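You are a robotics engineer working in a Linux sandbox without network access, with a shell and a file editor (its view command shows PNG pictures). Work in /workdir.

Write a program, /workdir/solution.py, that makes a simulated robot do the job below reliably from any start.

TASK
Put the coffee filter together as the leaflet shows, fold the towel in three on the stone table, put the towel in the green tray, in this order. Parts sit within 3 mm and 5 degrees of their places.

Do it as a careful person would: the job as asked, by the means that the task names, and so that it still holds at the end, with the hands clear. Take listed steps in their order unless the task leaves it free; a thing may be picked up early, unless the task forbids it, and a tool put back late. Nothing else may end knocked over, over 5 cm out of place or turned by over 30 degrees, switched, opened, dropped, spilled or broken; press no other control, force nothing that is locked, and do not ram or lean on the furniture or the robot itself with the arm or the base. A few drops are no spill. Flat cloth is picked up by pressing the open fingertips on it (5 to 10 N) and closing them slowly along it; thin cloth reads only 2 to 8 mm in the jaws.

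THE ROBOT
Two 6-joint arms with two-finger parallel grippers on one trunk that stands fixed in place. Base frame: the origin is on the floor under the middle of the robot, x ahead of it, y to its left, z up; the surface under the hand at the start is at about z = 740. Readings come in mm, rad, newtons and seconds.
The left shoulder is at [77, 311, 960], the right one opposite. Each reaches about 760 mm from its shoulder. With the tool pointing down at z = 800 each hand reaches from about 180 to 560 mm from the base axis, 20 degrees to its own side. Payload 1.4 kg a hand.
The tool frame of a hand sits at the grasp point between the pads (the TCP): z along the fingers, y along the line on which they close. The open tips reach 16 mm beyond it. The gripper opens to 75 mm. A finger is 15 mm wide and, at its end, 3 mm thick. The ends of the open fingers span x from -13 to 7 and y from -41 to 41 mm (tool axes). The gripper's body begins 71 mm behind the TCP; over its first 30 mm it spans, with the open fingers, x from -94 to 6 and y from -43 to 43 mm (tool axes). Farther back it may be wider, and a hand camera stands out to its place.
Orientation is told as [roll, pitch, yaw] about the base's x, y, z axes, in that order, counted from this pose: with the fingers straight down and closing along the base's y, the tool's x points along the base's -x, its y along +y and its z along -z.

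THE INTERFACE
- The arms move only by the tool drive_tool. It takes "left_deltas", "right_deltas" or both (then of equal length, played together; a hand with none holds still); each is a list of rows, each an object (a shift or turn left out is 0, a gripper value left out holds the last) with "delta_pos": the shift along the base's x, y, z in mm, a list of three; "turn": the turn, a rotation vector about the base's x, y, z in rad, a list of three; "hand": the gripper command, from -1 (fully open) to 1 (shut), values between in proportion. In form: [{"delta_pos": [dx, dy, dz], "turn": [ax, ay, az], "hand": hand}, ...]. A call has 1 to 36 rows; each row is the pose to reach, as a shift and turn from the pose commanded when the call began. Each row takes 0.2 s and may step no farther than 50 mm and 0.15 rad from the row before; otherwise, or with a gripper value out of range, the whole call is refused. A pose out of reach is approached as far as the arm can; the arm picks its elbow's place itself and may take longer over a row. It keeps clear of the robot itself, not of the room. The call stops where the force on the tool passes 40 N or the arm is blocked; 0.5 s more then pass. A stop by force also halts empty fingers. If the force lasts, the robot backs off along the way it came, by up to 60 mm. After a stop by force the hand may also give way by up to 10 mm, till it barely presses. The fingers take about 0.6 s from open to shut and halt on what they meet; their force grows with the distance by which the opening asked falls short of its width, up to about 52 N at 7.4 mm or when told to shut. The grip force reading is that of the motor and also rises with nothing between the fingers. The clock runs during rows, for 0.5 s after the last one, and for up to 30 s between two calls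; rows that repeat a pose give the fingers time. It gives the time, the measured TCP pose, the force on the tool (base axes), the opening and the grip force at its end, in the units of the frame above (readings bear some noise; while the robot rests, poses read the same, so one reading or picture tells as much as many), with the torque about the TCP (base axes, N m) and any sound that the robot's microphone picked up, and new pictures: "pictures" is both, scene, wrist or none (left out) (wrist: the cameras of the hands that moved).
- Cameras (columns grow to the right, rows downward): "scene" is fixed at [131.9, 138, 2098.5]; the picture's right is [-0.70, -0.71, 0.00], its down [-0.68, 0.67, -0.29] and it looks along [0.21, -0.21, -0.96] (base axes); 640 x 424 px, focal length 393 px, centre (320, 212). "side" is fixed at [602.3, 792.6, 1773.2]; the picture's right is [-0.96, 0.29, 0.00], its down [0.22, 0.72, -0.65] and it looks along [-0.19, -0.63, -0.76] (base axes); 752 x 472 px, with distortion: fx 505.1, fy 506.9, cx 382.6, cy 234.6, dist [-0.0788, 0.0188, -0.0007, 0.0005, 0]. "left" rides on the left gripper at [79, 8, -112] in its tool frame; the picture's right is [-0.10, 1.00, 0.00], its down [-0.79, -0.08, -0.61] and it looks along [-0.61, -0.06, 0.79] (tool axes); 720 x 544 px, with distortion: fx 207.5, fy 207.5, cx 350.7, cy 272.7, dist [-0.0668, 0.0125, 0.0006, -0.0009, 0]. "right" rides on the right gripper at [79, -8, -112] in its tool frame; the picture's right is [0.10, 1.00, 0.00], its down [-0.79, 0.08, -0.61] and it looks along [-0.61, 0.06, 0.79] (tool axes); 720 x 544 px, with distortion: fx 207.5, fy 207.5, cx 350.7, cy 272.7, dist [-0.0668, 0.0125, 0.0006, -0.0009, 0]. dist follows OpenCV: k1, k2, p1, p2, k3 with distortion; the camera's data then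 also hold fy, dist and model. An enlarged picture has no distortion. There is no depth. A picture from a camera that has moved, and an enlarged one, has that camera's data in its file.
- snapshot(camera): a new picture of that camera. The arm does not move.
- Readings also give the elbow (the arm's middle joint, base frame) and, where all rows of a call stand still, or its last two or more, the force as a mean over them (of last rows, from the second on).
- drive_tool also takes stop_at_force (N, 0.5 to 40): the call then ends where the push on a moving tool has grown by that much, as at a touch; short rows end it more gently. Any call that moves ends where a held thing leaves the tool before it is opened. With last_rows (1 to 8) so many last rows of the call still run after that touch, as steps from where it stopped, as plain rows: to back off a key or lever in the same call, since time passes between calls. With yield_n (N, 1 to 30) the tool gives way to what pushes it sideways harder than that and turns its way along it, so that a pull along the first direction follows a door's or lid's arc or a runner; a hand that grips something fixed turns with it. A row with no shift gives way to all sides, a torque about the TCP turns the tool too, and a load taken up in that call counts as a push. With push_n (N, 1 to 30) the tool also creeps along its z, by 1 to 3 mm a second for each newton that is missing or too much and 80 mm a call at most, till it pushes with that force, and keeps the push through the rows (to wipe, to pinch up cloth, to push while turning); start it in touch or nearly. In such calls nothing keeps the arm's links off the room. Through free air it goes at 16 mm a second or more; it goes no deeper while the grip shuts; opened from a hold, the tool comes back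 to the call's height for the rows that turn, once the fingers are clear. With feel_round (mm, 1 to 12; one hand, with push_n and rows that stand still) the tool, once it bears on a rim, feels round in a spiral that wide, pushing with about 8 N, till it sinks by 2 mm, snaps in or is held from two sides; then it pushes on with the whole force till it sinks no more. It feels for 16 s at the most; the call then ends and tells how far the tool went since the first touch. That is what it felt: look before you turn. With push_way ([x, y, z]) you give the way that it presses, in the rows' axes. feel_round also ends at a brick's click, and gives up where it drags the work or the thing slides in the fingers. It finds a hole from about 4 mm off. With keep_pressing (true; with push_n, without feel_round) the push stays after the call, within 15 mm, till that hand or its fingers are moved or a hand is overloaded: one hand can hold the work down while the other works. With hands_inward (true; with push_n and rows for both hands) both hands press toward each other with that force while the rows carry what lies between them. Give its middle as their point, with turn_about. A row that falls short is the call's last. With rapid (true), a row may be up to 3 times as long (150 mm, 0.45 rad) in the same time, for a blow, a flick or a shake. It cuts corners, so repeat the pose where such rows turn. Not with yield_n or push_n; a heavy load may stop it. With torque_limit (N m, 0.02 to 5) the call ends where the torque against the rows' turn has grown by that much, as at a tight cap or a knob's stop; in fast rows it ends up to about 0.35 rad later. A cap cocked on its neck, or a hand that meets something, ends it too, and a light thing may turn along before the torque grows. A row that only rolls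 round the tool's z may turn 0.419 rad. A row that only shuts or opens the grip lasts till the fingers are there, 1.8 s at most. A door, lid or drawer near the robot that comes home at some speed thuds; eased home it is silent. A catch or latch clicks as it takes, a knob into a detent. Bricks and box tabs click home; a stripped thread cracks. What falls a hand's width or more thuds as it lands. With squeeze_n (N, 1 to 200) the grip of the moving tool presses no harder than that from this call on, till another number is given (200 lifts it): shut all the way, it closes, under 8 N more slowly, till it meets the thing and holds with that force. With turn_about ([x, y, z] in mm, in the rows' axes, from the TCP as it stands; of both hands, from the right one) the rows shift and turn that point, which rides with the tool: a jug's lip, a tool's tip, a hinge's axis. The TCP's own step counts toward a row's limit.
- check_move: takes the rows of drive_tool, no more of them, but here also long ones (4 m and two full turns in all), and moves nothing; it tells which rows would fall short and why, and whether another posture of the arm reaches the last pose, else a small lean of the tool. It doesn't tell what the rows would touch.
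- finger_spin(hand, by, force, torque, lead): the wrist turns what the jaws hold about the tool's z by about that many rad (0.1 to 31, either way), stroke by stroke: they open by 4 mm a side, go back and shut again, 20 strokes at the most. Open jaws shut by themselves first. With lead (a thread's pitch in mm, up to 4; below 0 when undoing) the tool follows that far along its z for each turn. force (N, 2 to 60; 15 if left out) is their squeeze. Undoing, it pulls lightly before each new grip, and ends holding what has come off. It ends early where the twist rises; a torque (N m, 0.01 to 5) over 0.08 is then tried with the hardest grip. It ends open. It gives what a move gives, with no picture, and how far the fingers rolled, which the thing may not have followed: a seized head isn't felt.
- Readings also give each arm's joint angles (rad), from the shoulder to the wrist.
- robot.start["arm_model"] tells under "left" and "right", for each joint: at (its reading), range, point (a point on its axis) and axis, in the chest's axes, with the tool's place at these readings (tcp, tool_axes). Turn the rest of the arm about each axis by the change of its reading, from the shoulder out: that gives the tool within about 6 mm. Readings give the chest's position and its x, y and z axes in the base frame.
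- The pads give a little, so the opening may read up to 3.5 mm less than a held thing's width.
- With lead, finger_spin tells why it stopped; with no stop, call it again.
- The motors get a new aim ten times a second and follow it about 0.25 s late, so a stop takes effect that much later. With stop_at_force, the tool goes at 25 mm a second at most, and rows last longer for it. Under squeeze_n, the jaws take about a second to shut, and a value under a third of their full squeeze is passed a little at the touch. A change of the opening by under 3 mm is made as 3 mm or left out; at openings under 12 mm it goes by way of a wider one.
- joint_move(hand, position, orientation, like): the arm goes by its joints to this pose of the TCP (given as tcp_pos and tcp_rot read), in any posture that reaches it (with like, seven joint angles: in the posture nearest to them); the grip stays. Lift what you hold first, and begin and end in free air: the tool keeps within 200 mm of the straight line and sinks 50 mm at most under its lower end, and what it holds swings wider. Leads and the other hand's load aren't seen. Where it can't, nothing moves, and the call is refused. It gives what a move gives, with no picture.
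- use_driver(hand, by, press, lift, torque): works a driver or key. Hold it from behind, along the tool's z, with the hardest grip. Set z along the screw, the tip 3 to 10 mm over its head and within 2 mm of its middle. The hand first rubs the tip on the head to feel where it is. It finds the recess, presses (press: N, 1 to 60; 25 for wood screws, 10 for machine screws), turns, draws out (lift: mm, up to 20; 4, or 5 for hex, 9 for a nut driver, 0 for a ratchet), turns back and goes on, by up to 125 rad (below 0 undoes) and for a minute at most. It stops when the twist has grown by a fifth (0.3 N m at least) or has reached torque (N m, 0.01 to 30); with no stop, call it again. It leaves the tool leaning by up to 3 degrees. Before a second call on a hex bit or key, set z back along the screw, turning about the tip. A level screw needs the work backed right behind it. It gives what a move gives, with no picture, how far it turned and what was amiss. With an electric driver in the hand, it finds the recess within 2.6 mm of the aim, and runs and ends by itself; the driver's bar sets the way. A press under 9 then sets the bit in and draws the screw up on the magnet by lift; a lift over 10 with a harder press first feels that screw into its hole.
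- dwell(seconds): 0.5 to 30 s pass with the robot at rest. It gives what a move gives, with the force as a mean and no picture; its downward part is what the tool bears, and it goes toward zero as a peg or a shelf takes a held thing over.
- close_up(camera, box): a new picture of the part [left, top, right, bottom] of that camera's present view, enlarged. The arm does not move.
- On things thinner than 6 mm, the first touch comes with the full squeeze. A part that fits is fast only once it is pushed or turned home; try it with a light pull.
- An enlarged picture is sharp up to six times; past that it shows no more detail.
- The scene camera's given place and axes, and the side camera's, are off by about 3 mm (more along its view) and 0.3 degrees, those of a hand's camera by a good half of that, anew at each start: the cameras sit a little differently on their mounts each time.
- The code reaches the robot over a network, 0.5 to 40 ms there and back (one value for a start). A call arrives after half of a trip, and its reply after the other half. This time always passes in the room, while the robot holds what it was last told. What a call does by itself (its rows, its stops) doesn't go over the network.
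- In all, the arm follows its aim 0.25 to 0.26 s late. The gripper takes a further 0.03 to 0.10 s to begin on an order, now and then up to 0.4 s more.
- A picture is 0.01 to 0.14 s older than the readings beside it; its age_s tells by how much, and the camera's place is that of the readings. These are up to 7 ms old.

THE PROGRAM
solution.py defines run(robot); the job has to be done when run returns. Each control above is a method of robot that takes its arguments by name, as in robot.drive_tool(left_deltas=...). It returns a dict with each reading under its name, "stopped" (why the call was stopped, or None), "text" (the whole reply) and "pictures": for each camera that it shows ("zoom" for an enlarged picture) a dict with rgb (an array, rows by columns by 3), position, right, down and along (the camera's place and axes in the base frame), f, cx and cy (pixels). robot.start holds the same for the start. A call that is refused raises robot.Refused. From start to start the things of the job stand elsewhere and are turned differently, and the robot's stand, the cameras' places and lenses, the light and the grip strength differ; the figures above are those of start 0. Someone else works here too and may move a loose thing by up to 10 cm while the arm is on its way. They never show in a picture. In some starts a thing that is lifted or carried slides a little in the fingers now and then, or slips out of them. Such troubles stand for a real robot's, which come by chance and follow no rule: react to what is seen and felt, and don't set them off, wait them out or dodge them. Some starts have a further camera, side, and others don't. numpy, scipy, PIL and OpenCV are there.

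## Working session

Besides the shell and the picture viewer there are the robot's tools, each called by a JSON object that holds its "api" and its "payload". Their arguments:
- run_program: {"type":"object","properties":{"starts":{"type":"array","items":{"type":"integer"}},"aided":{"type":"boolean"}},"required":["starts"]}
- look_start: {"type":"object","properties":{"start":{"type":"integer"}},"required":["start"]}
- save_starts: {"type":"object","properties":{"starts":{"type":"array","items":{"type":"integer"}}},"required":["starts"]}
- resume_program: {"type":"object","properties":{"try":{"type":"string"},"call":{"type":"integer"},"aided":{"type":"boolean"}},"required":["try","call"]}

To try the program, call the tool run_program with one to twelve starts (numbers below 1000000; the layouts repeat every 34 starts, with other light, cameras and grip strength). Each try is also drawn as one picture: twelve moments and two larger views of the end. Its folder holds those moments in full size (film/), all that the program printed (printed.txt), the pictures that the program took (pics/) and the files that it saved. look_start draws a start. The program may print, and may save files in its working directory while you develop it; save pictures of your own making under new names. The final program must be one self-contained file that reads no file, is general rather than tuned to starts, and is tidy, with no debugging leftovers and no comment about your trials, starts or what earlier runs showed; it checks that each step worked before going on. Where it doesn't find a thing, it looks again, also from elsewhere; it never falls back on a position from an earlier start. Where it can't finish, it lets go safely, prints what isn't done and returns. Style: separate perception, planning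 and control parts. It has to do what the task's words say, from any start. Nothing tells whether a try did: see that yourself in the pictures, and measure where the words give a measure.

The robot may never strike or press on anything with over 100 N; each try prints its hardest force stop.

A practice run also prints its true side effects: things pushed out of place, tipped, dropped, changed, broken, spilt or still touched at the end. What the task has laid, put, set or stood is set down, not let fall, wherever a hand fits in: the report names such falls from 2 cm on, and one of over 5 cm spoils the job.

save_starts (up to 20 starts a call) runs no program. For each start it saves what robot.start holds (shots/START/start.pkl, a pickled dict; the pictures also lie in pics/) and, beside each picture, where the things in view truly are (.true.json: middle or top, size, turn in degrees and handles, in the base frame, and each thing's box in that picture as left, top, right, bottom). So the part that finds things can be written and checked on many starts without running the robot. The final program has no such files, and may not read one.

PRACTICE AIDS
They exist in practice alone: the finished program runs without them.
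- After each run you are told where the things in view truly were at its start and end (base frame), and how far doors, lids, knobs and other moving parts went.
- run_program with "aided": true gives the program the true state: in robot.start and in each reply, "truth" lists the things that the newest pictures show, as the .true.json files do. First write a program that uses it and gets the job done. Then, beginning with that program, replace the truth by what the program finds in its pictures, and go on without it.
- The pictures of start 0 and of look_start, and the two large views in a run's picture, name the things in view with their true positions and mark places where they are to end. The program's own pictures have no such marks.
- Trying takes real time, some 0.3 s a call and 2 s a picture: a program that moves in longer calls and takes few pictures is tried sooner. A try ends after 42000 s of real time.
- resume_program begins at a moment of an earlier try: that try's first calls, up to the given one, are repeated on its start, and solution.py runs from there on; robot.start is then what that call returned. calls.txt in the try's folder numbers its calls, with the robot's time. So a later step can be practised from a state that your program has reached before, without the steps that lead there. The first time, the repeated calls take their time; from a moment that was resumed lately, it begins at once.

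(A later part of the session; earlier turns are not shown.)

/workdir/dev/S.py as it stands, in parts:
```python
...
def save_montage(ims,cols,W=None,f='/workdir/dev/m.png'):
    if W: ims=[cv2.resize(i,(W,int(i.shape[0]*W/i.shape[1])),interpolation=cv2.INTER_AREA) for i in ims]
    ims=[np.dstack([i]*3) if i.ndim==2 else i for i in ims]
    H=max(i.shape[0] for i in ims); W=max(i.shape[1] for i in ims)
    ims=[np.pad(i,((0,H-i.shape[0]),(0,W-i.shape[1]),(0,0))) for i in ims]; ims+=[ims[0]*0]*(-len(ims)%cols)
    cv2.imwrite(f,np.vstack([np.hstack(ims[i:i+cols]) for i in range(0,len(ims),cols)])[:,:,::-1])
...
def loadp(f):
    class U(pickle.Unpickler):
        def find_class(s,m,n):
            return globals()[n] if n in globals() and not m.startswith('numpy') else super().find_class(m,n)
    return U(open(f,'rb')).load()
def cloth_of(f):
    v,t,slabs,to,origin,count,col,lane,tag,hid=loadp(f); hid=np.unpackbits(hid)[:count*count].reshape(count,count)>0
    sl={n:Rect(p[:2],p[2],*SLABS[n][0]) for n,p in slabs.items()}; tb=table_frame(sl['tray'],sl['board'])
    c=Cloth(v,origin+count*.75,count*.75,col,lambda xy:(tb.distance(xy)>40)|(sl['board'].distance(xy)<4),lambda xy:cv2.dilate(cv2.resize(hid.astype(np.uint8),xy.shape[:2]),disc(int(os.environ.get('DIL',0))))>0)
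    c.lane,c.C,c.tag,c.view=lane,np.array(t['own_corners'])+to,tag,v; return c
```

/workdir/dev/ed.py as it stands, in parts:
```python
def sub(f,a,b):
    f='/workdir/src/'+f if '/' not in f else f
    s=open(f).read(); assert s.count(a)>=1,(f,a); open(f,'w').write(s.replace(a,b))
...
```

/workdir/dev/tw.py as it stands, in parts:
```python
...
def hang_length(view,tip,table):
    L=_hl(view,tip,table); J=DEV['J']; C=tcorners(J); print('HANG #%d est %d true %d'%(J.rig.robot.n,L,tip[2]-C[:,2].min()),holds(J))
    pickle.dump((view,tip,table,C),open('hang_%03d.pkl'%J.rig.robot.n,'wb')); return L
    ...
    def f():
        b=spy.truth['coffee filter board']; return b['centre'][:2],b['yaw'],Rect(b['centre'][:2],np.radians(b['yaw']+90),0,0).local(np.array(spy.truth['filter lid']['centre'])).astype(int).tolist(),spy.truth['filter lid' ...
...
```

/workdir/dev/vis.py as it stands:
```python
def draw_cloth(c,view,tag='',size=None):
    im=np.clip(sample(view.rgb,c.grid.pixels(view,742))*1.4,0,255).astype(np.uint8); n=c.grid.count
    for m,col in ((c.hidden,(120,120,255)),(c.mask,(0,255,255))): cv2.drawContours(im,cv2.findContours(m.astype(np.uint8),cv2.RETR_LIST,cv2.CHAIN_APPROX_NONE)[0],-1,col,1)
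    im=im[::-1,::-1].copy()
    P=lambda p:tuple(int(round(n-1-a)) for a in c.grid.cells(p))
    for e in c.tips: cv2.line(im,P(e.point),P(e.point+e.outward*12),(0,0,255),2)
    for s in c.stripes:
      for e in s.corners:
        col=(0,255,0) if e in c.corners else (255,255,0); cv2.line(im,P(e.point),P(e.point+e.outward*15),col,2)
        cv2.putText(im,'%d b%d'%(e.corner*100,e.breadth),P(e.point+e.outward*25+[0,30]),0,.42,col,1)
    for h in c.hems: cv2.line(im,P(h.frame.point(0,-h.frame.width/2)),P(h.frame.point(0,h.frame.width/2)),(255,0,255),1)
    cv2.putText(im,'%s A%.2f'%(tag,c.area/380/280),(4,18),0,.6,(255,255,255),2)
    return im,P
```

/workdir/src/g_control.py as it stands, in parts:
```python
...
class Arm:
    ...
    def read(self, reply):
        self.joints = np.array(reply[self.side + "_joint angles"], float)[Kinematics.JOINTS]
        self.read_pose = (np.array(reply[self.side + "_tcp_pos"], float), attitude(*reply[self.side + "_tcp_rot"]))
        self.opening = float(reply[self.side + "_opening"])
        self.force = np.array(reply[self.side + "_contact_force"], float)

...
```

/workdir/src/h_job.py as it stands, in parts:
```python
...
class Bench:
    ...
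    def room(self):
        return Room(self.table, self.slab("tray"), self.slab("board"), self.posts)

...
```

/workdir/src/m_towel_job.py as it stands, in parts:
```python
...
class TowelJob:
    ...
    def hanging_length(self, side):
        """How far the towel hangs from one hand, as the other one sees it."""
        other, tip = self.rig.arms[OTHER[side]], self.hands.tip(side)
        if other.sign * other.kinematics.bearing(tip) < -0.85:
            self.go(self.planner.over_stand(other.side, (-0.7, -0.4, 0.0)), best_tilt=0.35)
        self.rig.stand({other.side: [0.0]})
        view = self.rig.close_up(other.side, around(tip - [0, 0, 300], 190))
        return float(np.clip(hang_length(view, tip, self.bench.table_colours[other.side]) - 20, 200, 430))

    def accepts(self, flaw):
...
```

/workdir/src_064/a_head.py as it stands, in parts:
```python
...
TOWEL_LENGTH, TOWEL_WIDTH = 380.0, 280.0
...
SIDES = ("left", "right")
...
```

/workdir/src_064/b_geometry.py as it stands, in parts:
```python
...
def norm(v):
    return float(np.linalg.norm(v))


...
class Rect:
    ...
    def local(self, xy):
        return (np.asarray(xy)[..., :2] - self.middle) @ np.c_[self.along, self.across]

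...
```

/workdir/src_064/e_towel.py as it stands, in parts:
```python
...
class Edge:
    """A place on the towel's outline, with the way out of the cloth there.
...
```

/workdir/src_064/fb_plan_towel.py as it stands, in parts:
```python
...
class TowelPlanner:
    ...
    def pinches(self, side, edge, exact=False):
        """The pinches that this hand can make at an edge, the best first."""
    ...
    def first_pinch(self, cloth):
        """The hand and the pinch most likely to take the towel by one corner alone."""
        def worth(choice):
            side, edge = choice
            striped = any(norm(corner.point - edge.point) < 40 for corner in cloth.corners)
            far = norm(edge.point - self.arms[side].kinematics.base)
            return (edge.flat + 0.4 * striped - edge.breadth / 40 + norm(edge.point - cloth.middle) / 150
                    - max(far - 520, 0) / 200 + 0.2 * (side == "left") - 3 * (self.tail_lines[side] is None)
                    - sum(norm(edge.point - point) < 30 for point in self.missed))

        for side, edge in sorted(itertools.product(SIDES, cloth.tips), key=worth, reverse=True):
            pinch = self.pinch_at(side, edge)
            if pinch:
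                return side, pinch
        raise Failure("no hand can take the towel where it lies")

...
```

```bash
cd /workdir/dev; cat S.py mk.sh e20.py e42.py tw.py; cat lg.sh; cat ed.py
```

```text
# loads the current src modules into one namespace:  from S import *
import glob as _g, json, os, pickle, sys, time, glob
for _f in sorted(_g.glob('/workdir/src/*.py')): exec(compile(open(_f).read(),_f,'exec'),globals())
np.set_printoptions(precision=2,suppress=True,linewidth=170)
def truth(s):
    th={}
    for f in glob.glob(f'/workdir/shots/{s%34}/pics/*.true.json'):
        for t in json.load(open(f))['things']: th[t['name']]=t
    return th
def start(s): return pickle.load(open(f'/workdir/shots/{s}/start.pkl','rb'))
def loadv(f):
    f=f[:-4] if f.endswith('.png') else f
    j=f+'.json' if os.path.exists(f+'.json') else os.path.join(os.path.dirname(f),'000_'+f.split('_')[-1]+'.json')
    c=json.load(open(j)); c['rgb']=cv2.imread(f+'.png')[:,:,::-1].copy(); return View(c)
def save_montage(ims,cols,W=None,f='/workdir/dev/m.png'):
    if W: ims=[cv2.resize(i,(W,int(i.shape[0]*W/i.shape[1])),interpolation=cv2.INTER_AREA) for i in ims]
    ims=[np.dstack([i]*3) if i.ndim==2 else i for i in ims]
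    H=max(i.shape[0] for i in ims); W=max(i.shape[1] for i in ims)
    ims=[np.pad(i,((0,H-i.shape[0]),(0,W-i.shape[1]),(0,0))) for i in ims]; ims+=[ims[0]*0]*(-len(ims)%cols)
    cv2.imwrite(f,np.vstack([np.hstack(ims[i:i+cols]) for i in range(0,len(ims),cols)])[:,:,::-1])
sys.modules['<run_path>']=sys.modules[__name__]
def scatter(x,y,c,title='',W=480):
    im=np.full((W,W,3),255,np.uint8); x,y=np.asarray(x,float),np.asarray(y,float)
    if not len(x): return im
    lo=np.array([x.min(),y.min()]); hi=np.array([x.max(),y.max()])+1e-6; P=lambda a,b:(int(35+(a-lo[0])/(hi[0]-lo[0])*(W-45)),int(W-25-(b-lo[1])/(hi[1]-lo[1])*(W-50)))
    for k in (0,1):
        st=10**np.floor(np.log10(hi[k]-lo[k])); st=st/5 if (hi[k]-lo[k])/st<2 else st/2 if (hi[k]-lo[k])/st<5 else st
        for t in np.arange(np.ceil(lo[k]/st)*st,hi[k],st):
            a,b=(P(t,lo[1]),P(t,hi[1])) if k==0 else (P(lo[0],t),P(hi[0],t)); cv2.line(im,a,b,(220,220,220)); cv2.putText(im,'%g'%round(t,4),(a[0]-12,W-8) if k==0 else (0,a[1]+4),0,.4,(0,0,0))
    for a,b,k in zip(x,y,np.broadcast_to(c,x.shape)): cv2.circle(im,P(a,b),2,[(0,0,255),(255,0,0),(0,160,0),(0,0,0)][int(k)],-1)
    cv2.putText(im,title,(40,15),0,.5,(0,0,0)); return im
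def loadp(f):
    class U(pickle.Unpickler):
        def find_class(s,m,n):
            return globals()[n] if n in globals() and not m.startswith('numpy') else super().find_class(m,n)
    return U(open(f,'rb')).load()
def cloth_of(f):
    v,t,slabs,to,origin,count,col,lane,tag,hid=loadp(f); hid=np.unpackbits(hid)[:count*count].reshape(count,count)>0
    sl={n:Rect(p[:2],p[2],*SLABS[n][0]) for n,p in slabs.items()}; tb=table_frame(sl['tray'],sl['board'])
    c=Cloth(v,origin+count*.75,count*.75,col,lambda xy:(tb.distance(xy)>40)|(sl['board'].distance(xy)<4),lambda xy:cv2.dilate(cv2.resize(hid.astype(np.uint8),xy.shape[:2]),disc(int(os.environ.get('DIL',0))))>0)
    c.lane,c.C,c.tag,c.view=lane,np.array(t['own_corners'])+to,tag,v; return c
#!/bin/bash
# usage: mk.sh [dev files...] -> solution.py = src/*.py + dev files
cd /workdir/dev; if [ $# -gt 0 ]; then cat $(LC_ALL=C ls ../src/*.py) "$@" z_wrap.py; else cat $(LC_ALL=C ls ../src/*.py); fi > /workdir/solution.py; python3 -m py_compile /workdir/solution.py
_FI,_TI,_job=FilterJob.__init__,TowelJob.__init__,run
def dev_fi(self,B): checkpoint(B,B.rig,'cal'); _FI(self,B); FD['J']=self
def dev_ti(self,B):
    note(FD['J'],'END'); B.park(); checkpoint(B,B.rig,'filter'); DEV['limit']=B.rig.robot.t+LIMIT; DEV['t0']=B.rig.robot.t; DEV['J']=self; _TI(self,B)
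FilterJob.__init__,TowelJob.__init__=dev_fi,dev_ti
_fpd=FilterJob.put_down
def dev_fpd(self):
    if sys.exc_info()[1]: print('FILTERFAIL',sys.exc_info()[1])
    _fpd(self)
FilterJob.put_down=dev_fpd
LIMIT=2600
def run(robot):
    spy=Spy(robot); _job(spy); print('DONE t%d towel %d'%(spy.t,spy.t-DEV.get('t0',0)))
def run(robot):
    B=restore(robot,'059','filter'); rig=B.rig; rig.still=False; DEV['limit']=rig.robot.t+1500
    J=DEV['J']=TowelJob(B)
    try: J.run()
    except (Failure,SystemError) as e: print('EXC',e)
    B.park(); print('DONE',rig.robot.t)
exec(open('/workdir/dev/vis.py').read())
DEV={}
def posts_from_truth(B):
    T=B.rig.robot.truth; B.posts=[(*(np.array(T[n]['centre'])+toff(B))[:2],32.,895. if 'cup' in n else 825.) for n in T if 'filter' in n and 'board' not in n and 'leaflet' not in n]
def tcorners(J): return np.array(J.rig.robot.truth['towel']['own_corners'])+toff(J.bench)
def put(im,txt): cv2.putText(im,txt,(4,432),0,.8,(0,0,0),4); cv2.putText(im,txt,(4,432),0,.8,(255,255,255),2)
_look=TowelJob.look
def dev_look(self,camera,*a,**k):
    c=_look(self,camera,*a,**k); spy=self.rig.robot; v=self.rig.true_view(camera,View(spy.last['pictures']['zoom'])); t=spy.truth['towel']; C=tcorners(self); tag=sys._getframe(1).f_code.co_name.replace('from_','')[:4]+'F'*bool(self.folded)+'H'*bool(self.by_hem)
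    im,P0=draw_cloth(c,v,''); f=441/len(im); im=cv2.resize(im,(441,441)); P=lambda p:tuple(int(a*f) for a in P0(p))
    put(im,'%d #%d %s o%.2f'%(start_no(),spy.n,tag,t['lies_open']))
    for i,p in enumerate(C): cv2.putText(im,str(i),P(p),0,.7,(255,0,255),2)
    TowelJob.im=(im,P,'top_%03d.png'%spy.n); cv2.imwrite(TowelJob.im[2],im[...,::-1])
    print('LOOK #%d'%spy.n,tag,np.c_[self.planner.lane.local(C),C[:,2]-740].astype(int).tolist(),[int(norm(C[i]-C[i-1])) for i in range(4)],t['lies_open'],t['top_z'],'hems',[(int(h.frame.width),len(h.corners),int(h.flaw),int(h.overhang)) for h in c.hems],{k:v for k,v in t.items() if k not in('name','centre','corners','own_corners','lies_open','top_z','box')} or '')
    pickle.dump((v,t,self.bench.slabs,toff(self.bench),c.grid.origin,c.grid.count,self.bench.table_colours[camera],self.planner.lane,tag,np.packbits(c.hidden)),open('look_%03d.pkl'%spy.n,'wb'))
    return c
TowelJob.look=dev_look
_pinch=ClothHands.pinch
def dev_pinch(self,pinches):
    if hasattr(TowelJob,'im'):
        im,P,f=TowelJob.im
        for h,p in pinches.items():
            d=left_of(heading(p.yaw))*p.width/2; cv2.line(im,P(p.xy-d),P(p.xy+d),(0,0,0),3); cv2.putText(im,h[0].upper(),P(p.xy+d),0,.8,(0,0,0),2)
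        cv2.imwrite(f,im[...,::-1])
    held=_pinch(self,pinches)
    for h,p in pinches.items():
        print('PINCH #%d'%self.rig.robot.n,h,'flat' if p.edge.flat else 'end' if p.edge.body is not None else 'tip','V%s b%d w%d'%(getattr(p.edge,'v','-'),p.edge.breadth,p.width),'op',self.arms[h].opening,'tilt %.2f'%np.arccos(-self.arms[h].aim[1][2,2]),'err',np.r_[(self.tip(h)[:2]-p.xy-p.sweep)@np.c_[heading(p.yaw),left_of(heading(p.yaw))],self.tip(h)[2]-740])
        if DEV.get('shots') and p.edge.flat: shot(self.bench,self,h,'',45)
    return held
ClothHands.pinch=dev_pinch
def side_top(J,tag,P=None,rad=330):
    B=J.bench; B.rig.rest(); side_view(B.rig.robot,at(J.planner.lane.point(-90,0),930) if P is None else P,rad); im=B.rig.robot.last['pictures']['zoom']['rgb']; w=im.shape[1]; im=cv2.resize(im[:,w//2-236:w//2+236],(441,441))
    im=np.clip(im*1.3,0,255).astype(np.uint8); put(im,'%d #%d %s'%(start_no(),B.rig.robot.n,tag)); cv2.imwrite('top_%03d.png'%B.rig.robot.n,im[...,::-1])
def holds(J):
    C=tcorners(J); return {h:(int(np.linalg.norm(C-J.hands.tip(h),axis=1).argmin()),int(np.linalg.norm(C-J.hands.tip(h),axis=1).min()),J.rig.arms[h].opening) for h in J.hands.holding(SIDES)}
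_hl=hang_length
def hang_length(view,tip,table):
    L=_hl(view,tip,table); J=DEV['J']; C=tcorners(J); print('HANG #%d est %d true %d'%(J.rig.robot.n,L,tip[2]-C[:,2].min()),holds(J))
    pickle.dump((view,tip,table,C),open('hang_%03d.pkl'%J.rig.robot.n,'wb')); return L
_spread=TowelJob.stretch
def dev_spread(self,*q):
    a=self.span; DEV['T']=[]; s=_spread(self,*q); self.rig.picture('scene'); print('SPREAD #%d'%self.rig.robot.n,int(a),int(self.span),holds(self),DEV['T'][-2:],'hang',int(self.hands.tip('left')[2]-tcorners(self)[:,2].min()),'of',int(self.hands.tip('left')[2]-740)); return s
TowelJob.stretch=dev_spread
_ten=ClothHands.tension
def dev_ten(self):
    t=_ten(self); DEV['T'].append((int(self.span()),round(float(t),1))); return t
ClothHands.tension=dev_ten
_press=ClothHands.press
def dev_press(self,w,sh,sq):
    if sq>20: print('STIFF',{h:self.arms[h].opening for h in w})
    _press(self,w,sh,sq)
ClothHands.press=dev_press
_pd=TowelJob.put_down
def dev_pd(self):
    import traceback; e=sys.exc_info(); spy=self.rig.robot
    print('TROUBLE #%d'%spy.n,e[1],'>'.join(f.name for f in traceback.extract_tb(e[2]) if 'dev_' not in f.name))
    self.rig.robot=None; pickle.dump(self,open('trouble_%03d.pkl'%spy.n,'wb')); self.rig.robot=spy; _pd(self)
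TowelJob.put_down=dev_pd
_sv=TowelJob.survey
def dev_sv(self):
    self.bench.park()
    if self.folded: checkpoint(self,self.rig,'f_%d'%(self.rig.robot.n+1))
    if self.rig.robot.t>DEV.get('limit',1e9): raise SystemError('time')
    return _sv(self)
TowelJob.survey=dev_sv
for _n in ('from_one_hand','from_both_hands'):
    def _w(f):
        def dev_g(J):
            if J.rig.robot.t>DEV.get('limit',1e9)+60: raise SystemError('time')
            return f(J)
        return dev_g
    setattr(TowelJob,_n,_w(getattr(TowelJob,_n)))
def true_err(C):
    best=None
    for m in (1,-1):
        I=np.array([(0,140*m),(0,-140*m),(THIRD,-140*m),(THIRD,140*m)],float); I-=I.mean(0); X=C[:,:2]-C[:,:2].mean(0)
        a=np.arctan2(np.sum(I[:,0]*X[:,1]-I[:,1]*X[:,0]),np.sum(I*X)); e=np.linalg.norm(I@rotation([0,0,a])[:2,:2].T-X,axis=1)
        if best is None or e.max()<best.max(): best=e
    return best
_flaw=Cloth.fold_flaw
def dev_flaw(self):
    J=DEV['J']; f=_flaw(self); b=self.box(); C=tcorners(J); t=J.bench.slab('tray')
    print('PACKET #%d t%d flaw %.0f true'%(J.rig.robot.n,J.rig.robot.t,f),true_err(C).astype(int),'hems %d %d'%(norm(C[0]-C[1]),norm(C[2]-C[3])),'%d x %d'%(b.length,b.width),'out %d'%t.distance(self.points).max(),'at',t.local(b.middle).astype(int),'z',int(C[:,2].max()-740)); return f
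Cloth.fold_flaw=dev_flaw
_so=ClothHands.smooth_out
def dev_so(self,*a):
    J=DEV['J']; C=tcorners(J); op=[self.arms[h].opening for h in SIDES]; sp=self.span(); _so(self,*a); self.rig.picture('scene'); D=tcorners(J); i=min((0,2),key=lambda i:norm(D[i]+D[i+1]-self.tip('left')-self.tip('right')))
    print('WIPE #%d'%self.rig.robot.n,sys._getframe(1).f_code.co_name,op,'span %d hem before %d after %d z'%(sp,norm(C[i]-C[i+1]),norm(D[i]-D[i+1])),(D[i:i+2,2]-740).astype(int))
ClothHands.smooth_out=dev_so
_st=TowelJob.slide_tray
def dev_st(self,goal,*a):
    spy=self.rig.robot; n=spy.n; ok=_st(self,goal,*a); self.bench.park(); self.rig.picture('scene'); t=spy.truth['green tray']
    c=np.array(t['centre'])+toff(self.bench); print('TRAY #%d-%d'%(n,spy.n),'off',goal.local(c).astype(int),'turn %.0f'%np.degrees(wrap(np.radians(t['yaw']+90)-goal.angle,np.pi)),'z',t['centre'][2],ok); return ok
TowelJob.slide_tray=dev_st
_carry=ClothHands.carry
def dev_carry(self,ways,*a,**k):
    r=_carry(self,ways,*a,**k); f=sys._getframe(1).f_code.co_name
    if f=='draw' and len(ways['left'])==1: print('LIFTED',[self.arms[h].opening for h in SIDES])
    elif f=='draw': side_top(DEV['J'],'drawn',self.tip('left')/2+self.tip('right')/2-[40,0,0],210); print('DRAWN inset %d'%DEV.get('inset',-1),[self.arms[h].opening for h in SIDES],r)
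    if f=='slide': print('SLIDE',r,self.arms['right'].opening,self.arms['right'].force)
    return r
ClothHands.carry=dev_carry
_di=TowelPlanner.draw_in
def dev_di(self,packet,inset,*a): DEV['inset']=inset; return _di(self,packet,inset,*a)
TowelPlanner.draw_in=dev_di
_sh=ClothHands.shove
def dev_sh(self,side,*way):
    spy=self.rig.robot; n=spy.n
    def f():
        b=spy.truth['coffee filter board']; return b['centre'][:2],b['yaw'],Rect(b['centre'][:2],np.radians(b['yaw']+90),0,0).local(np.array(spy.truth['filter lid']['centre'])).astype(int).tolist(),spy.truth['filter lid']['centre'][2]
    a=f(); _sh(self,side,*way); self.bench.park(); self.rig.picture('scene'); print('SHOVE #%d-%d'%(n,spy.n),side,[w[:2].astype(int).tolist() for w in way[:2]],'tilt %.2f'%way[2],a,'->',f())
ClothHands.shove=dev_sh
_pa=TowelPlanner.__init__
def dev_pa(self,*a): _pa(self,*a); print('LANE',self.lane and (self.lane.middle,self.lane.angle,self.tail_lines))
TowelPlanner.__init__=dev_pa
#!/bin/bash
# lg.sh RUN pattern [starts]
cd /workdir; r=$1; p=$2; shift; shift
for d in $(ls -d runs/${r}_start* | sort -V); do s=${d##*start}; if [ $# -gt 0 ] && [[ ! " $* " =~ " $s " ]]; then continue; fi; echo "== $s"; grep -E "$p" $d/log.txt | cut -c1-${W:-130}; grep -A40 "^EXC" $d/log.txt | grep -E '^  File|Failure|Error' | sed 's/.*, in //' | tr '\n' '>' | cut -c1-220; done
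def sub(f,a,b):
    f='/workdir/src/'+f if '/' not in f else f
    s=open(f).read(); assert s.count(a)>=1,(f,a); open(f,'w').write(s.replace(a,b))
def between(f,a,b,new):
    f='/workdir/src/'+f if '/' not in f else f
    s=open(f).read(); i=s.index(a); j=s.index(b,i) if b else len(s); open(f,'w').write(s[:i]+new+s[j:])
```

```bash
cd /workdir/dev; ls ../runs/068_start242 | tail -30; python3 pick.py 068 4 441 242:1270 116:1269,1270 2>&1 | tail -3; cat pick.py; W=190 ./lg.sh 068 '^(TROUBLE|LOOK|PACKET|DRAWN|LIFTED|WIPE|TRAY|DONE|Not done)' 242 116 | tail -90
```

```text
top_820.png
top_826.png
top_839.png
top_854.png
top_865.png
top_879.png
top_885.png
top_894.png
top_910.png
top_915.png
top_928.png
top_934.png
top_943.png
top_958.png
top_964.png
top_977.png
top_984.png
trouble_1271.pkl
trouble_1278.pkl
trouble_1285.pkl
trouble_1292.pkl
trouble_1299.pkl
trouble_1306.pkl
trouble_1313.pkl
trouble_1320.pkl
trouble_1327.pkl
trouble_1334.pkl
trouble_1341.pkl
trouble_1348.pkl
trouble_1355.pkl
                                                                                                                                                                                     ~~~~~~~~~~^^^^^^^^^^^^^^^^^^^^^^^^^^^^^^^^^^^^^^^^^^^^^^^^^^
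cv2.error: OpenCV(4.12.0) /io/opencv/modules/imgproc/src/resize.cpp:4208: error: (-215:Assertion failed) !ssize.empty() in function 'resize'

import sys,cv2,numpy as np,glob
run,cols,W=sys.argv[1],int(sys.argv[2]),int(sys.argv[3]); ims=[]
for a in sys.argv[4:]:
    s,ns=a.split(':')
    for f in (sorted(glob.glob(f'/workdir/runs/{run}_start{s}/top_*.png')) if ns=='*' else [f'/workdir/runs/{run}_start{s}/top_%03d.png'%int(n) for n in ns.split(',')]): ims.append(cv2.resize(cv2.imread(f),(W,W),interpolation=cv2.INTER_AREA))
ims+=[ims[0]*0]*(-len(ims)%cols); cv2.imwrite('/workdir/dev/m.png',np.vstack([np.hstack(ims[i:i+cols]) for i in range(0,len(ims),cols)]))
LOOK #799 chan [[-296, 110, 133], [-204, -3, 11], [-138, -122, 12], [-321, -87, 9]] [235, 190, 135, 186] 0.26 889.0 hems [] 
LOOK #820 both [[-282, 214, 48], [-119, 92, 1], [-257, -212, 52], [-231, -61, 1]] [284, 208, 338, 161] 0.29 809.0 hems [] 
LOOK #826 chan [[-283, 217, 45], [-101, 104, 1], [-269, -166, 5], [-246, -23, 1]] [247, 218, 318, 144] 0.33 812.0 hems [] 
LOOK #839 both [[-300, 98, 121], [-264, -102, 117], [-46, -66, 1], [-167, 66, 22]] [169, 204, 249, 181] 0.41 878.0 hems [(280, 1, 0, 3)] 
WIPE #850 turn_back [3.8, 2.0] span 209 hem before 205 after 267 z [4 5]
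LOOK #854 surv [[-163, 134, 4], [-148, -132, 5], [-44, -96, 1], [-136, 32, 4]] [104, 267, 109, 159] 0.37 793.0 hems [] 
LOOK #865 one_ [[-158, 109, 5], [-188, -93, 20], [-200, -170, 211], [-187, -161, 1]] [272, 206, 206, 210] 0.23 953.0 hems [] 
LOOK #879 both [[-299, 208, 46], [-135, 81, 9], [-240, -204, 52], [-172, -68, 6]] [307, 210, 307, 158] 0.36 811.0 hems [] 
LOOK #885 chan [[-300, 205, 39], [-119, 112, 4], [-336, -77, 6], [-182, -27, 9]] [262, 206, 287, 161] 0.37 815.0 hems [] 
LOOK #894 one_ [[-148, 148, 126], [-59, 102, 1], [-130, -202, 9], [-98, -46, 8]] [233, 160, 312, 158] 0.26 890.0 hems [] 
LOOK #910 both [[-294, 202, 51], [-131, 67, 5], [-240, -199, 49], [-224, -92, 5]] [306, 217, 291, 117] 0.29 814.0 hems [] 
LOOK #915 chan [[-304, 187, 46], [-132, 85, 5], [-202, -172, 7], [-234, -59, 5]] [259, 204, 267, 117] 0.32 820.0 hems [] 
LOOK #928 both [[-317, 103, 121], [-259, -99, 119], [-107, -57, 15], [-210, 61, 8]] [161, 210, 188, 157] 0.27 880.0 hems [] 
LOOK #934 chan [[-316, 97, 123], [-213, -32, 3], [-109, -59, 12], [-209, 63, 10]] [158, 204, 107, 158] 0.24 883.0 hems [] 
LOOK #943 one_ [[-150, 146, 176], [-75, 91, 1], [-99, -148, 11], [-125, 3, 11]] [219, 198, 240, 153] 0.23 940.0 hems [] 
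LOOK #958 both [[-295, 207, 52], [-117, 79, 6], [-247, -203, 59], [-206, -70, 7]] [296, 224, 315, 148] 0.31 813.0 hems [] 
LOOK #964 chan [[-294, 203, 44], [-112, 85, 6], [-229, -180, 11], [-212, -47, 6]] [266, 220, 290, 134] 0.34 816.0 hems [] 
LOOK #977 both [[-311, 86, 116], [-252, -84, 124], [-69, -30, 32], [-217, -24, 9]] [180, 181, 211, 149] 0.21 876.0 hems [] 
LOOK #984 chan [[-315, 102, 119], [-220, -35, 38], [-83, -36, 33], [-225, -4, 14]] [175, 186, 137, 147] 0.2 879.0 hems [] 
LOOK #1002 both [[-294, 169, 50], [-236, 75, 1], [-211, -99, 8], [-136, -34, 7]] [261, 120, 176, 99] 0.26 809.0 hems [] 
LOOK #1017 one_ [[-86, 71, 1], [-176, -24, 1], [-240, -171, 16], [-114, -44, 12]] [120, 131, 160, 178] 0.28 792.0 hems [] 
LOOK #1029 one_ [[-60, 94, 77], [-141, 163, 29], [-150, -141, 6], [-143, 29, 16]] [121, 117, 306, 171] 0.28 881.0 hems [] 
LOOK #1042 both [[-216, 124, 72], [-310, 130, 22], [-293, -141, 114], [-249, -36, 8]] [176, 107, 288, 155] 0.19 880.0 hems [] 
LOOK #1055 one_ [[-90, 148, 1], [-158, -12, 25], [-226, -184, 118], [-188, -101, 15]] [268, 176, 206, 137] 0.3 874.0 hems [] 
LOOK #1069 both [[-247, 178, 67], [-164, 81, 17], [-269, -177, 41], [-139, -77, 4]] [285, 137, 280, 167] 0.31 814.0 hems [] 
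LOOK #1074 chan [[-259, 193, 9], [-175, 65, 20], [-269, -174, 45], [-135, -95, 2]] [314, 153, 258, 161] 0.33 798.0 hems [] 
LOOK #1091 both [[-234, 120, 33], [-288, 144, 137], [-292, -144, 112], [-275, 9, 9]] [120, 119, 289, 186] 0.17 877.0 hems [] 
LOOK #1103 one_ [[-164, 57, 1], [-122, 133, 171], [-51, -14, 1], [-117, -169, 1]] [231, 190, 236, 168] 0.33 911.0 hems [] 
LOOK #1119 both [[-139, 25, 9], [-266, 202, 70], [-98, -85, 13], [-285, -222, 21]] [288, 226, 338, 231] 0.41 810.0 hems [] 
LOOK #1124 chan [[-140, 20, 9], [-225, 187, 1], [-95, -91, 13], [-288, -209, 23]] [274, 187, 307, 226] 0.43 791.0 hems [] 
LOOK #1138 both [[-112, -184, 12], [-102, 63, 1], [-262, 104, 106], [-303, -135, 90]] [211, 248, 195, 244] 0.58 859.0 hems [(280, 2, 26, 0)] 
WIPE #1149 turn_back [2.0, 2.2] span 247 hem before 252 after 243 z [11  2]
LOOK #1153 surv [[-113, -189, 13], [-101, 54, 1], [-135, 108, 11], [-190, -128, 2]] [98, 243, 64, 243] 0.5 774.0 hems [(297, 2, 43, 0)] 
LOOK #1167 both [[-260, -113, 121], [-279, 121, 76], [-43, 151, 11], [-60, -102, 18]] [224, 240, 247, 254] 0.66 862.0 hems [(278, 2, 15, 0)] 
WIPE #1178 turn_back [2.0, 2.5] span 229 hem before 229 after 249 z [11  2]
LOOK #1182 surv [[-150, -143, 11], [-173, 104, 2], [-42, 150, 10], [-56, -103, 19]] [102, 249, 139, 254] 0.58 761.0 hems [(280, 2, 18, 1)] 
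LOOK #1197 fold [[-253, -156, 1], [-249, 117, 11], [51, 121, 137], [74, -113, 127]] [353, 274, 326, 236] 0.79 877.0 hems [(280, 1, 0, -2)] 
WIPE #1208 fold [2.4, 2.8] span 244 hem before 236 after 256 z [32 26]
LOOK #1213 survF [[-271, -161, 1], [-237, 116, 2], [-124, 106, 32], [-114, -149, 26]] [158, 279, 117, 256] 0.36 772.0 hems [(289, 2, 4, -1)] 
PACKET #1213 t1869 flaw 23 true [16  8 10 20] hems 279 256 289 x 151 out 395 at [-50 342] z 32
TRAY #1213-1226 off [-1  1] turn -0 z 751.0 True
LOOK #1230 survF [[-271, -161, 1], [-237, 115, 2], [-124, 106, 32], [-115, -149, 26]] [158, 279, 117, 256] 0.36 772.0 hems [(289, 2, 6, 0)] 
PACKET #1230 t1897 flaw 23 true [16  8 10 20] hems 279 256 290 x 151 out 180 at [  0 193] z 32
LIFTED [2.4, 5.0]
DRAWN inset 42 [2.4, 4.9] True
WIPE #1247 draw [2.4, 4.9] span 223 hem before 196 after 240 z [28 30]
LOOK #1252 survF [[-21, -202, 29], [-136, 37, 1], [68, 106, 28], [88, -132, 30]] [130, 267, 218, 240] 0.44 778.0 hems [(286, 2, 31, -1)] 
PACKET #1252 t1936 flaw 97 true [ 4 44 50 32] hems 267 240 274 x 225 out 38 at [-13 -10] z 30
TRAY #1252-1265 off [0 0] turn 1 z 751.0 True
LOOK #1267 surv [[-325, -337, 29], [-101, -251, 1], [-26, -458, 25], [-274, -456, 32]] [129, 242, 220, 247] 0.43 778.0 hems [(275, 2, 12, -3)] 
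LOOK #1270 look [[-325, -337, 29], [-101, -251, 1], [-26, -458, 25], [-274, -456, 32]] [129, 242, 220, 247] 0.43 778.0 hems [(273, 2, 11, -4)] 
TROUBLE #1271 no hand can take the towel where it lies run>from_table>first_pinch
LOOK #1274 surv [[-325, -337, 29], [-101, -251, 1], [-26, -458, 25], [-274, -456, 32]] [129, 242, 220, 247] 0.43 778.0 hems [(276, 2, 13, -3)] 
LOOK #1277 look [[-325, -337, 29], [-101, -251, 1], [-26, -458, 25], [-274, -456, 32]] [129, 242, 220, 247] 0.43 778.0 hems [(270, 2, 10, -5)] 
TROUBLE #1278 no hand can take the towel where it lies run>from_table>first_pinch
LOOK #1281 surv [[-325, -337, 29], [-101, -251, 1], [-26, -458, 25], [-274, -456, 32]] [129, 242, 220, 247] 0.43 778.0 hems [(273, 2, 10, -3)] 
LOOK #1284 look [[-325, -337, 29], [-101, -251, 1], [-26, -458, 25], [-274, -456, 32]] [129, 242, 220, 247] 0.43 778.0 hems [(271, 2, 10, -5)] 
TROUBLE #1285 no hand can take the towel where it lies run>from_table>first_pinch
LOOK #1288 surv [[-325, -337, 29], [-101, -251, 1], [-26, -458, 25], [-274, -456, 32]] [129, 242, 220, 247] 0.43 778.0 hems [(276, 2, 13, -4)] 
LOOK #1291 look [[-325, -337, 29], [-101, -251, 1], [-26, -458, 25], [-274, -456, 32]] [129, 242, 220, 247] 0.43 778.0 hems [(272, 2, 10, -5)] 
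TROUBLE #1292 no hand can take the towel where it lies run>from_table>first_pinch
LOOK #1295 surv [[-325, -337, 29], [-101, -251, 1], [-26, -458, 25], [-274, -456, 32]] [129, 242, 220, 247] 0.43 778.0 hems [(275, 2, 11, -3)] 
LOOK #1298 look [[-325, -337, 29], [-101, -251, 1], [-26, -458, 25], [-274, -456, 32]] [129, 242, 220, 247] 0.43 778.0 hems [(270, 2, 10, -5)] 
TROUBLE #1299 no hand can take the towel where it lies run>from_table>first_pinch
LOOK #1302 surv [[-325, -337, 29], [-101, -251, 1], [-26, -458, 25], [-274, -456, 32]] [129, 242, 220, 247] 0.43 778.0 hems [(277, 2, 14, -4)] 
LOOK #1305 look [[-325, -337, 29], [-101, -251, 1], [-26, -458, 25], [-274, -456, 32]] [129, 242, 220, 247] 0.43 778.0 hems [(270, 2, 10, -4)] 
TROUBLE #1306 no hand can take the towel where it lies run>from_table>first_pinch
LOOK #1309 surv [[-325, -337, 29], [-101, -251, 1], [-26, -458, 25], [-274, -456, 32]] [129, 242, 220, 247] 0.43 778.0 hems [(276, 2, 12, -4)] 
LOOK #1312 look [[-325, -337, 29], [-101, -251, 1], [-26, -458, 25], [-274, -456, 32]] [129, 242, 220, 247] 0.43 778.0 hems [(273, 2, 10, -5)] 
TROUBLE #1313 no hand can take the towel where it lies run>from_table>first_pinch
LOOK #1316 surv [[-325, -337, 29], [-101, -251, 1], [-26, -458, 25], [-274, -456, 32]] [129, 242, 220, 247] 0.43 778.0 hems [(275, 2, 12, -3)] 
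LOOK #1319 look [[-325, -337, 29], [-101, -251, 1], [-26, -458, 25], [-274, -456, 32]] [129, 242, 220, 247] 0.43 778.0 hems [(270, 2, 10, -5)] 
TROUBLE #1320 no hand can take the towel where it lies run>from_table>first_pinch
LOOK #1323 surv [[-325, -337, 29], [-101, -251, 1], [-26, -458, 25], [-274, -456, 32]] [129, 242, 220, 247] 0.43 778.0 hems [(276, 2, 12, -3)] 
LOOK #1326 look [[-325, -337, 29], [-101, -251, 1], [-26, -458, 25], [-274, -456, 32]] [129, 242, 220, 247] 0.43 778.0 hems [(271, 2, 10, -5)] 
TROUBLE #1327 no hand can take the towel where it lies run>from_table>first_pinch
LOOK #1330 surv [[-325, -337, 29], [-101, -251, 1], [-26, -458, 25], [-274, -456, 32]] [129, 242, 220, 247] 0.43 778.0 hems [(275, 2, 12, -3)] 
LOOK #1333 look [[-325, -337, 29], [-101, -251, 1], [-26, -458, 25], [-274, -456, 32]] [129, 242, 220, 247] 0.43 778.0 hems [(273, 2, 10, -4)] 
TROUBLE #1334 no hand can take the towel where it lies run>from_table>first_pinch
LOOK #1337 surv [[-325, -337, 29], [-101, -251, 1], [-26, -458, 25], [-274, -456, 32]] [129, 242, 220, 247] 0.43 778.0 hems [(273, 2, 10, -3)] 
LOOK #1340 look [[-325, -337, 29], [-101, -251, 1], [-26, -458, 25], [-274, -456, 32]] [129, 242, 220, 247] 0.43 778.0 hems [(270, 2, 10, -4)] 
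TROUBLE #1341 no hand can take the towel where it lies run>from_table>first_pinch
LOOK #1344 surv [[-325, -337, 29], [-101, -251, 1], [-26, -458, 25], [-274, -456, 32]] [129, 242, 220, 247] 0.43 778.0 hems [(278, 2, 13, -3)] 
LOOK #1347 look [[-325, -337, 29], [-101, -251, 1], [-26, -458, 25], [-274, -456, 32]] [129, 242, 220, 247] 0.43 778.0 hems [(273, 2, 11, -5)] 
TROUBLE #1348 no hand can take the towel where it lies run>from_table>first_pinch
LOOK #1351 surv [[-325, -337, 29], [-101, -251, 1], [-26, -458, 25], [-274, -456, 32]] [129, 242, 220, 247] 0.43 778.0 hems [(271, 2, 10, -3)] 
LOOK #1354 look [[-325, -337, 29], [-101, -251, 1], [-26, -458, 25], [-274, -456, 32]] [129, 242, 220, 247] 0.43 778.0 hems [(273, 2, 10, -4)] 
TROUBLE #1355 no hand can take the towel where it lies run>from_table>first_pinch
Not done: fold the towel and put it in the tray. Reason: no hand can take the towel where it lies.
DONE t2102 towel 1784
```

```bash
cd /workdir/dev; ls ../runs/068_start116 | grep -E 'trouble|look_12[4-7]' | tr '\n' ' '; cat > t92.py <<'EOF'
from S import *
exec(open('vis.py').read())
ims=[]
for d,t,l in (('068_start242',1271,1270),('068_start242',1271,1267),('068_start242',1271,1252),('068_start116',1270,None)):
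    if l is None: l=max(int(f[-8:-4]) for f in glob.glob(f'/workdir/runs/{d}/look_1???.pkl') if int(f[-8:-4])<t)
    ims.append(cv2.imread(f'/workdir/runs/{d}/top_{l}.png')[...,::-1])
save_montage(ims,4,400)
EOF
python3 t92.py
```

```text
look_1251.pkl look_1266.pkl look_1269.pkl look_1273.pkl look_1276.pkl trouble_1270.pkl trouble_1277.pkl trouble_1284.pkl trouble_1291.pkl trouble_1298.pkl trouble_1305.pkl trouble_1312.pkl trouble_1319.pkl trouble_1326.pkl trouble_1333.pkl trouble_1340.pkl trouble_1347.pkl trouble_457.pkl 
```

View /workdir/dev/m.png

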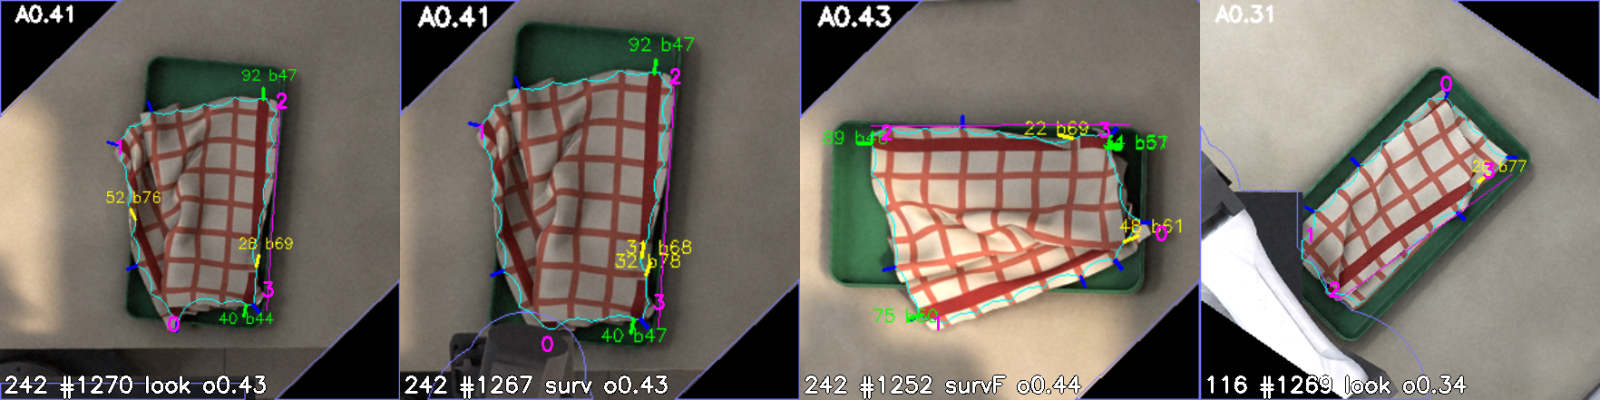

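```bash
cd /workdir/dev; cat > /tmp/p.py <<'EOF'
from ed import *
sub('fb_plan_towel.py','''        """The hand and the pinch most likely to take the towel by one corner alone."""
''','''        """The hand and the pinch most likely to take the towel by one corner alone.

        Where its outline is out of the fingers' way, as along the tray's rim, it is taken farther in.
        """
''')
sub('fb_plan_towel.py','''                    - sum(norm(edge.point - point) < 30 for point in self.missed))

        for side, edge in sorted(itertools.product(SIDES, cloth.tips), key=worth, reverse=True):
''','''                    - sum(norm(edge.point - point) < 30 for point in self.missed) - 3 * (edge in inner))

        inner = [Edge(tip.point + share * (cloth.middle - tip.point), tip.point - cloth.middle, 30.0)
                 for tip in cloth.tips for share in (0.1, 0.3, 0.6)]
        for side, edge in sorted(itertools.product(SIDES, cloth.tips + inner), key=worth, reverse=True):
''')
sub('m_towel_job.py','''        return float(np.clip(hang_length(view, tip, self.bench.table_colours[other.side]) - 20, 200, 430))
''','''        length = hang_length(view, tip, self.bench.table_colours[other.side]) or TOWEL_LENGTH
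        return float(np.clip(length - 20, 200, 430))
''')
EOF
PYTHONPATH=.:$PYTHONPATH python3 /tmp/p.py
cat > t92.py <<'EOF'
from S import *
for d,t,l in (('068_start242',1271,1270),('068_start242',1271,1267),('068_start116',1270,1269),('068_start116',1270,1266)):
    J=loadp(f'/workdir/runs/{d}/trouble_{t}.pkl'); J.rig.is_clear=lambda p:True; c=cloth_of(f'/workdir/runs/{d}/look_{l}.pkl')
    P=J.planner; P.missed=[]
    for k in range(3):
        t0=time.time(); side,p=P.first_pinch(c); print(d,side,P.room.tray.local(p.xy),p.yaw,p.width,p.roll,'%.1fs'%(time.time()-t0)); P.missed.append(p.edge.point)
    for e in c.tips: print('   tip',P.room.tray.local(e.point),e.outward,e.breadth,[len(P.pinches(s,e)) for s in SIDES])
EOF
python3 t92.py; cat t91.py t86.py
```

```text
068_start242 right [-140.21   20.67] -0.038826804664192194 62.0 0.0 0.0s
068_start242 right [-140.21   20.67] -0.038826804664192194 62.0 0.0 0.0s
068_start242 right [-140.21   20.67] -0.038826804664192194 62.0 0.0 0.0s
   tip [131.1  -64.92] [ 1.   -0.05] 47.25 [0, 0]
   tip [101.95  78.05] [0.94 0.34] 53.1 [0, 0]
   tip [ 54.37 118.71] [0.22 0.98] 47.6 [0, 0]
   tip [-99.99  78.35] [-0.33  0.95] 55.7 [0, 0]
   tip [-168.16   19.1 ] [-1.    0.04] 29.55 [0, 1]
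   tip [-136.35  -77.32] [-0.78 -0.62] 36.45 [0, 0]
068_start242 right [ 92.48 -45.62] -0.9667224157959821 62.0 0.0 0.0s
068_start242 right [ 64.93 -31.56] -0.5667224157959821 62.0 0.0 0.0s
068_start242 right [-73.79 -36.59] 0.45779328930571733 62.0 0.0 0.0s
   tip [131.21 -65.36] [ 1.   -0.05] 47.95 [0, 0]
   tip [101.68  79.99] [0.92 0.4 ] 54.55 [0, 0]
   tip [ 55.88 117.8 ] [0.25 0.97] 48.85 [0, 0]
   tip [-98.63  78.94] [-0.32  0.95] 56.5 [0, 0]
   tip [-136.63  -75.38] [-0.8 -0.6] 40.25 [0, 0]
068_start116 right [102.75  28.7 ] -0.44153331466769696 62.0 0.0 0.0s
068_start116 right [ 79.27 -33.27] -1.1983727266955402 62.0 0.0 0.0s
068_start116 right [-44.56  40.17] -1.4366687259775093 62.0 0.0 0.0s
   tip [151.41  45.84] [ 0.98 -0.21] 43.4 [0, 0]
   tip [ 8.32 64.61] [0.69 0.72] 59.9 [0, 0]
   tip [-75.48  63.99] [0.56 0.83] 52.2 [0, 0]
   tip [ 55.35 -70.34] [-0.72 -0.69] 57.45 [0, 0]
   tip [151.89 -65.54] [ 0.06 -1.  ] 31.4 [0, 0]
068_start116 right [-121.56  -20.63] -2.2903236843453882 48.0 0.06 0.0s
068_start116 right [-108.04  -56.02] -1.9691295870013024 48.0 0.06 0.0s
068_start116 right [-121.56  -20.63] -2.2903236843453882 48.0 0.06 0.0s
   tip [152.39  45.84] [ 0.98 -0.21] 43.55 [0, 0]
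   tip [ 9.29 64.62] [0.68 0.73] 60.8 [0, 0]
   tip [-137.53  -21.6 ] [-0.75  0.66] 52.75 [0, 3]
   tip [-122.89  -61.98] [-0.99 -0.1 ] 42.95 [0, 1]
   tip [ 57.38 -71.4 ] [-0.73 -0.69] 56.2 [0, 0]
   tip [149.68 -66.57] [ 0.01 -1.  ] 33.2 [0, 0]
from S import *
for f in ('068_start270/trouble_655.pkl','068_start116/trouble_457.pkl'):
    J=loadp('/workdir/runs/'+f); P=J.planner; B=J.bench; rig=J.rig; rig.is_clear=lambda p:True
    for s,a in rig.arms.items(): a.aim=B.rest_pose(s)
    room=P.room; print(f,P.lane.middle,P.lane.angle,'table',room.table.middle,room.table.angle,'board',room.board.middle)
    def margin(lane,along,roll):
        # least 'across' at which the left hand still pinches
        for a in range(200,-100,-10):
            if Route(room.bare(),P.arms,{'left':[stance(lane.point(along,a),TABLE_Z,lane.angle,roll)]},np.inf).lack>0: return a+10
        return -100
    for angle in (0.2,0.35,0.5,0.65,0.8):
      best=[]
      for mid in itertools.product(range(440,621,20),range(-280,41,20)):
        lane=Rect(mid,angle,0,0); towel=Rect(lane.point(10-THIRD,0),angle,2*THIRD+20,TOWEL_WIDTH).outline()
        edge=-room.table.distance(towel).max(); brd=min(room.board.distance(towel).min(),room.tray.distance(towel).min())
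        tr=room.tray_space(Rect(lane.point(-10,0),angle+np.pi/2,*TRAY_SIZE).outline()).min()
        if edge>-45 and brd>0 and tr>0 and norm(lane.point(-20,100)-[60,300])<580:
            m=margin(lane,-20,.06),margin(lane,-150,.22)
            best.append((max(m[0]-100,m[1]-100),mid,int(edge),int(brd),int(tr),m))
      for b in sorted(best)[:4]: print('  ',angle,b)
from cv import *
def report(P):
    L=P.lane; out=[]
    for span in (250,330,412):
        w=next((w for w in P.lays(span) if P.fits(w)),None)
        out.append(w and (int(L.local(w['left'][0])[0]),*((L.local(w['left'][1])+L.local(w['right'][1]))/2).round().astype(int).tolist(),int(w['left'][1][2]-740)))
    w=next((w for w in P.forward_lays(245) if P.fits(w)),None)
    return out,w and [int(L.local(p)[0]) for p in w['left']],{k:v is not None for k,v in P.tail_lines.items()}
for s in (48,66):
  for shift in ((170,185,200,230) if s==48 else (140,155,170)):
    B,P=corner_bench(s,shift=shift); print(s,shift,P.lane and (P.lane.middle,round(P.lane.angle,2),report(P)))
B,P=corner_bench(66,shift=160)
for w,L in sorted(P.slanting_lanes(),key=by_worth,reverse=True)[:24]:
    P.lane=L; P.tail_lines={s:P.tail_line(s) for s in SIDES}
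    print(int(w),L.middle,round(L.angle,1),P.fits(P.abreast(((45, 0, HEM_HANG_Z, NARROW), (10, 0, TABLE_Z, NARROW + 40), (-2 * THIRD, 0, TABLE_Z + 1, NARROW)))),report(P))
```

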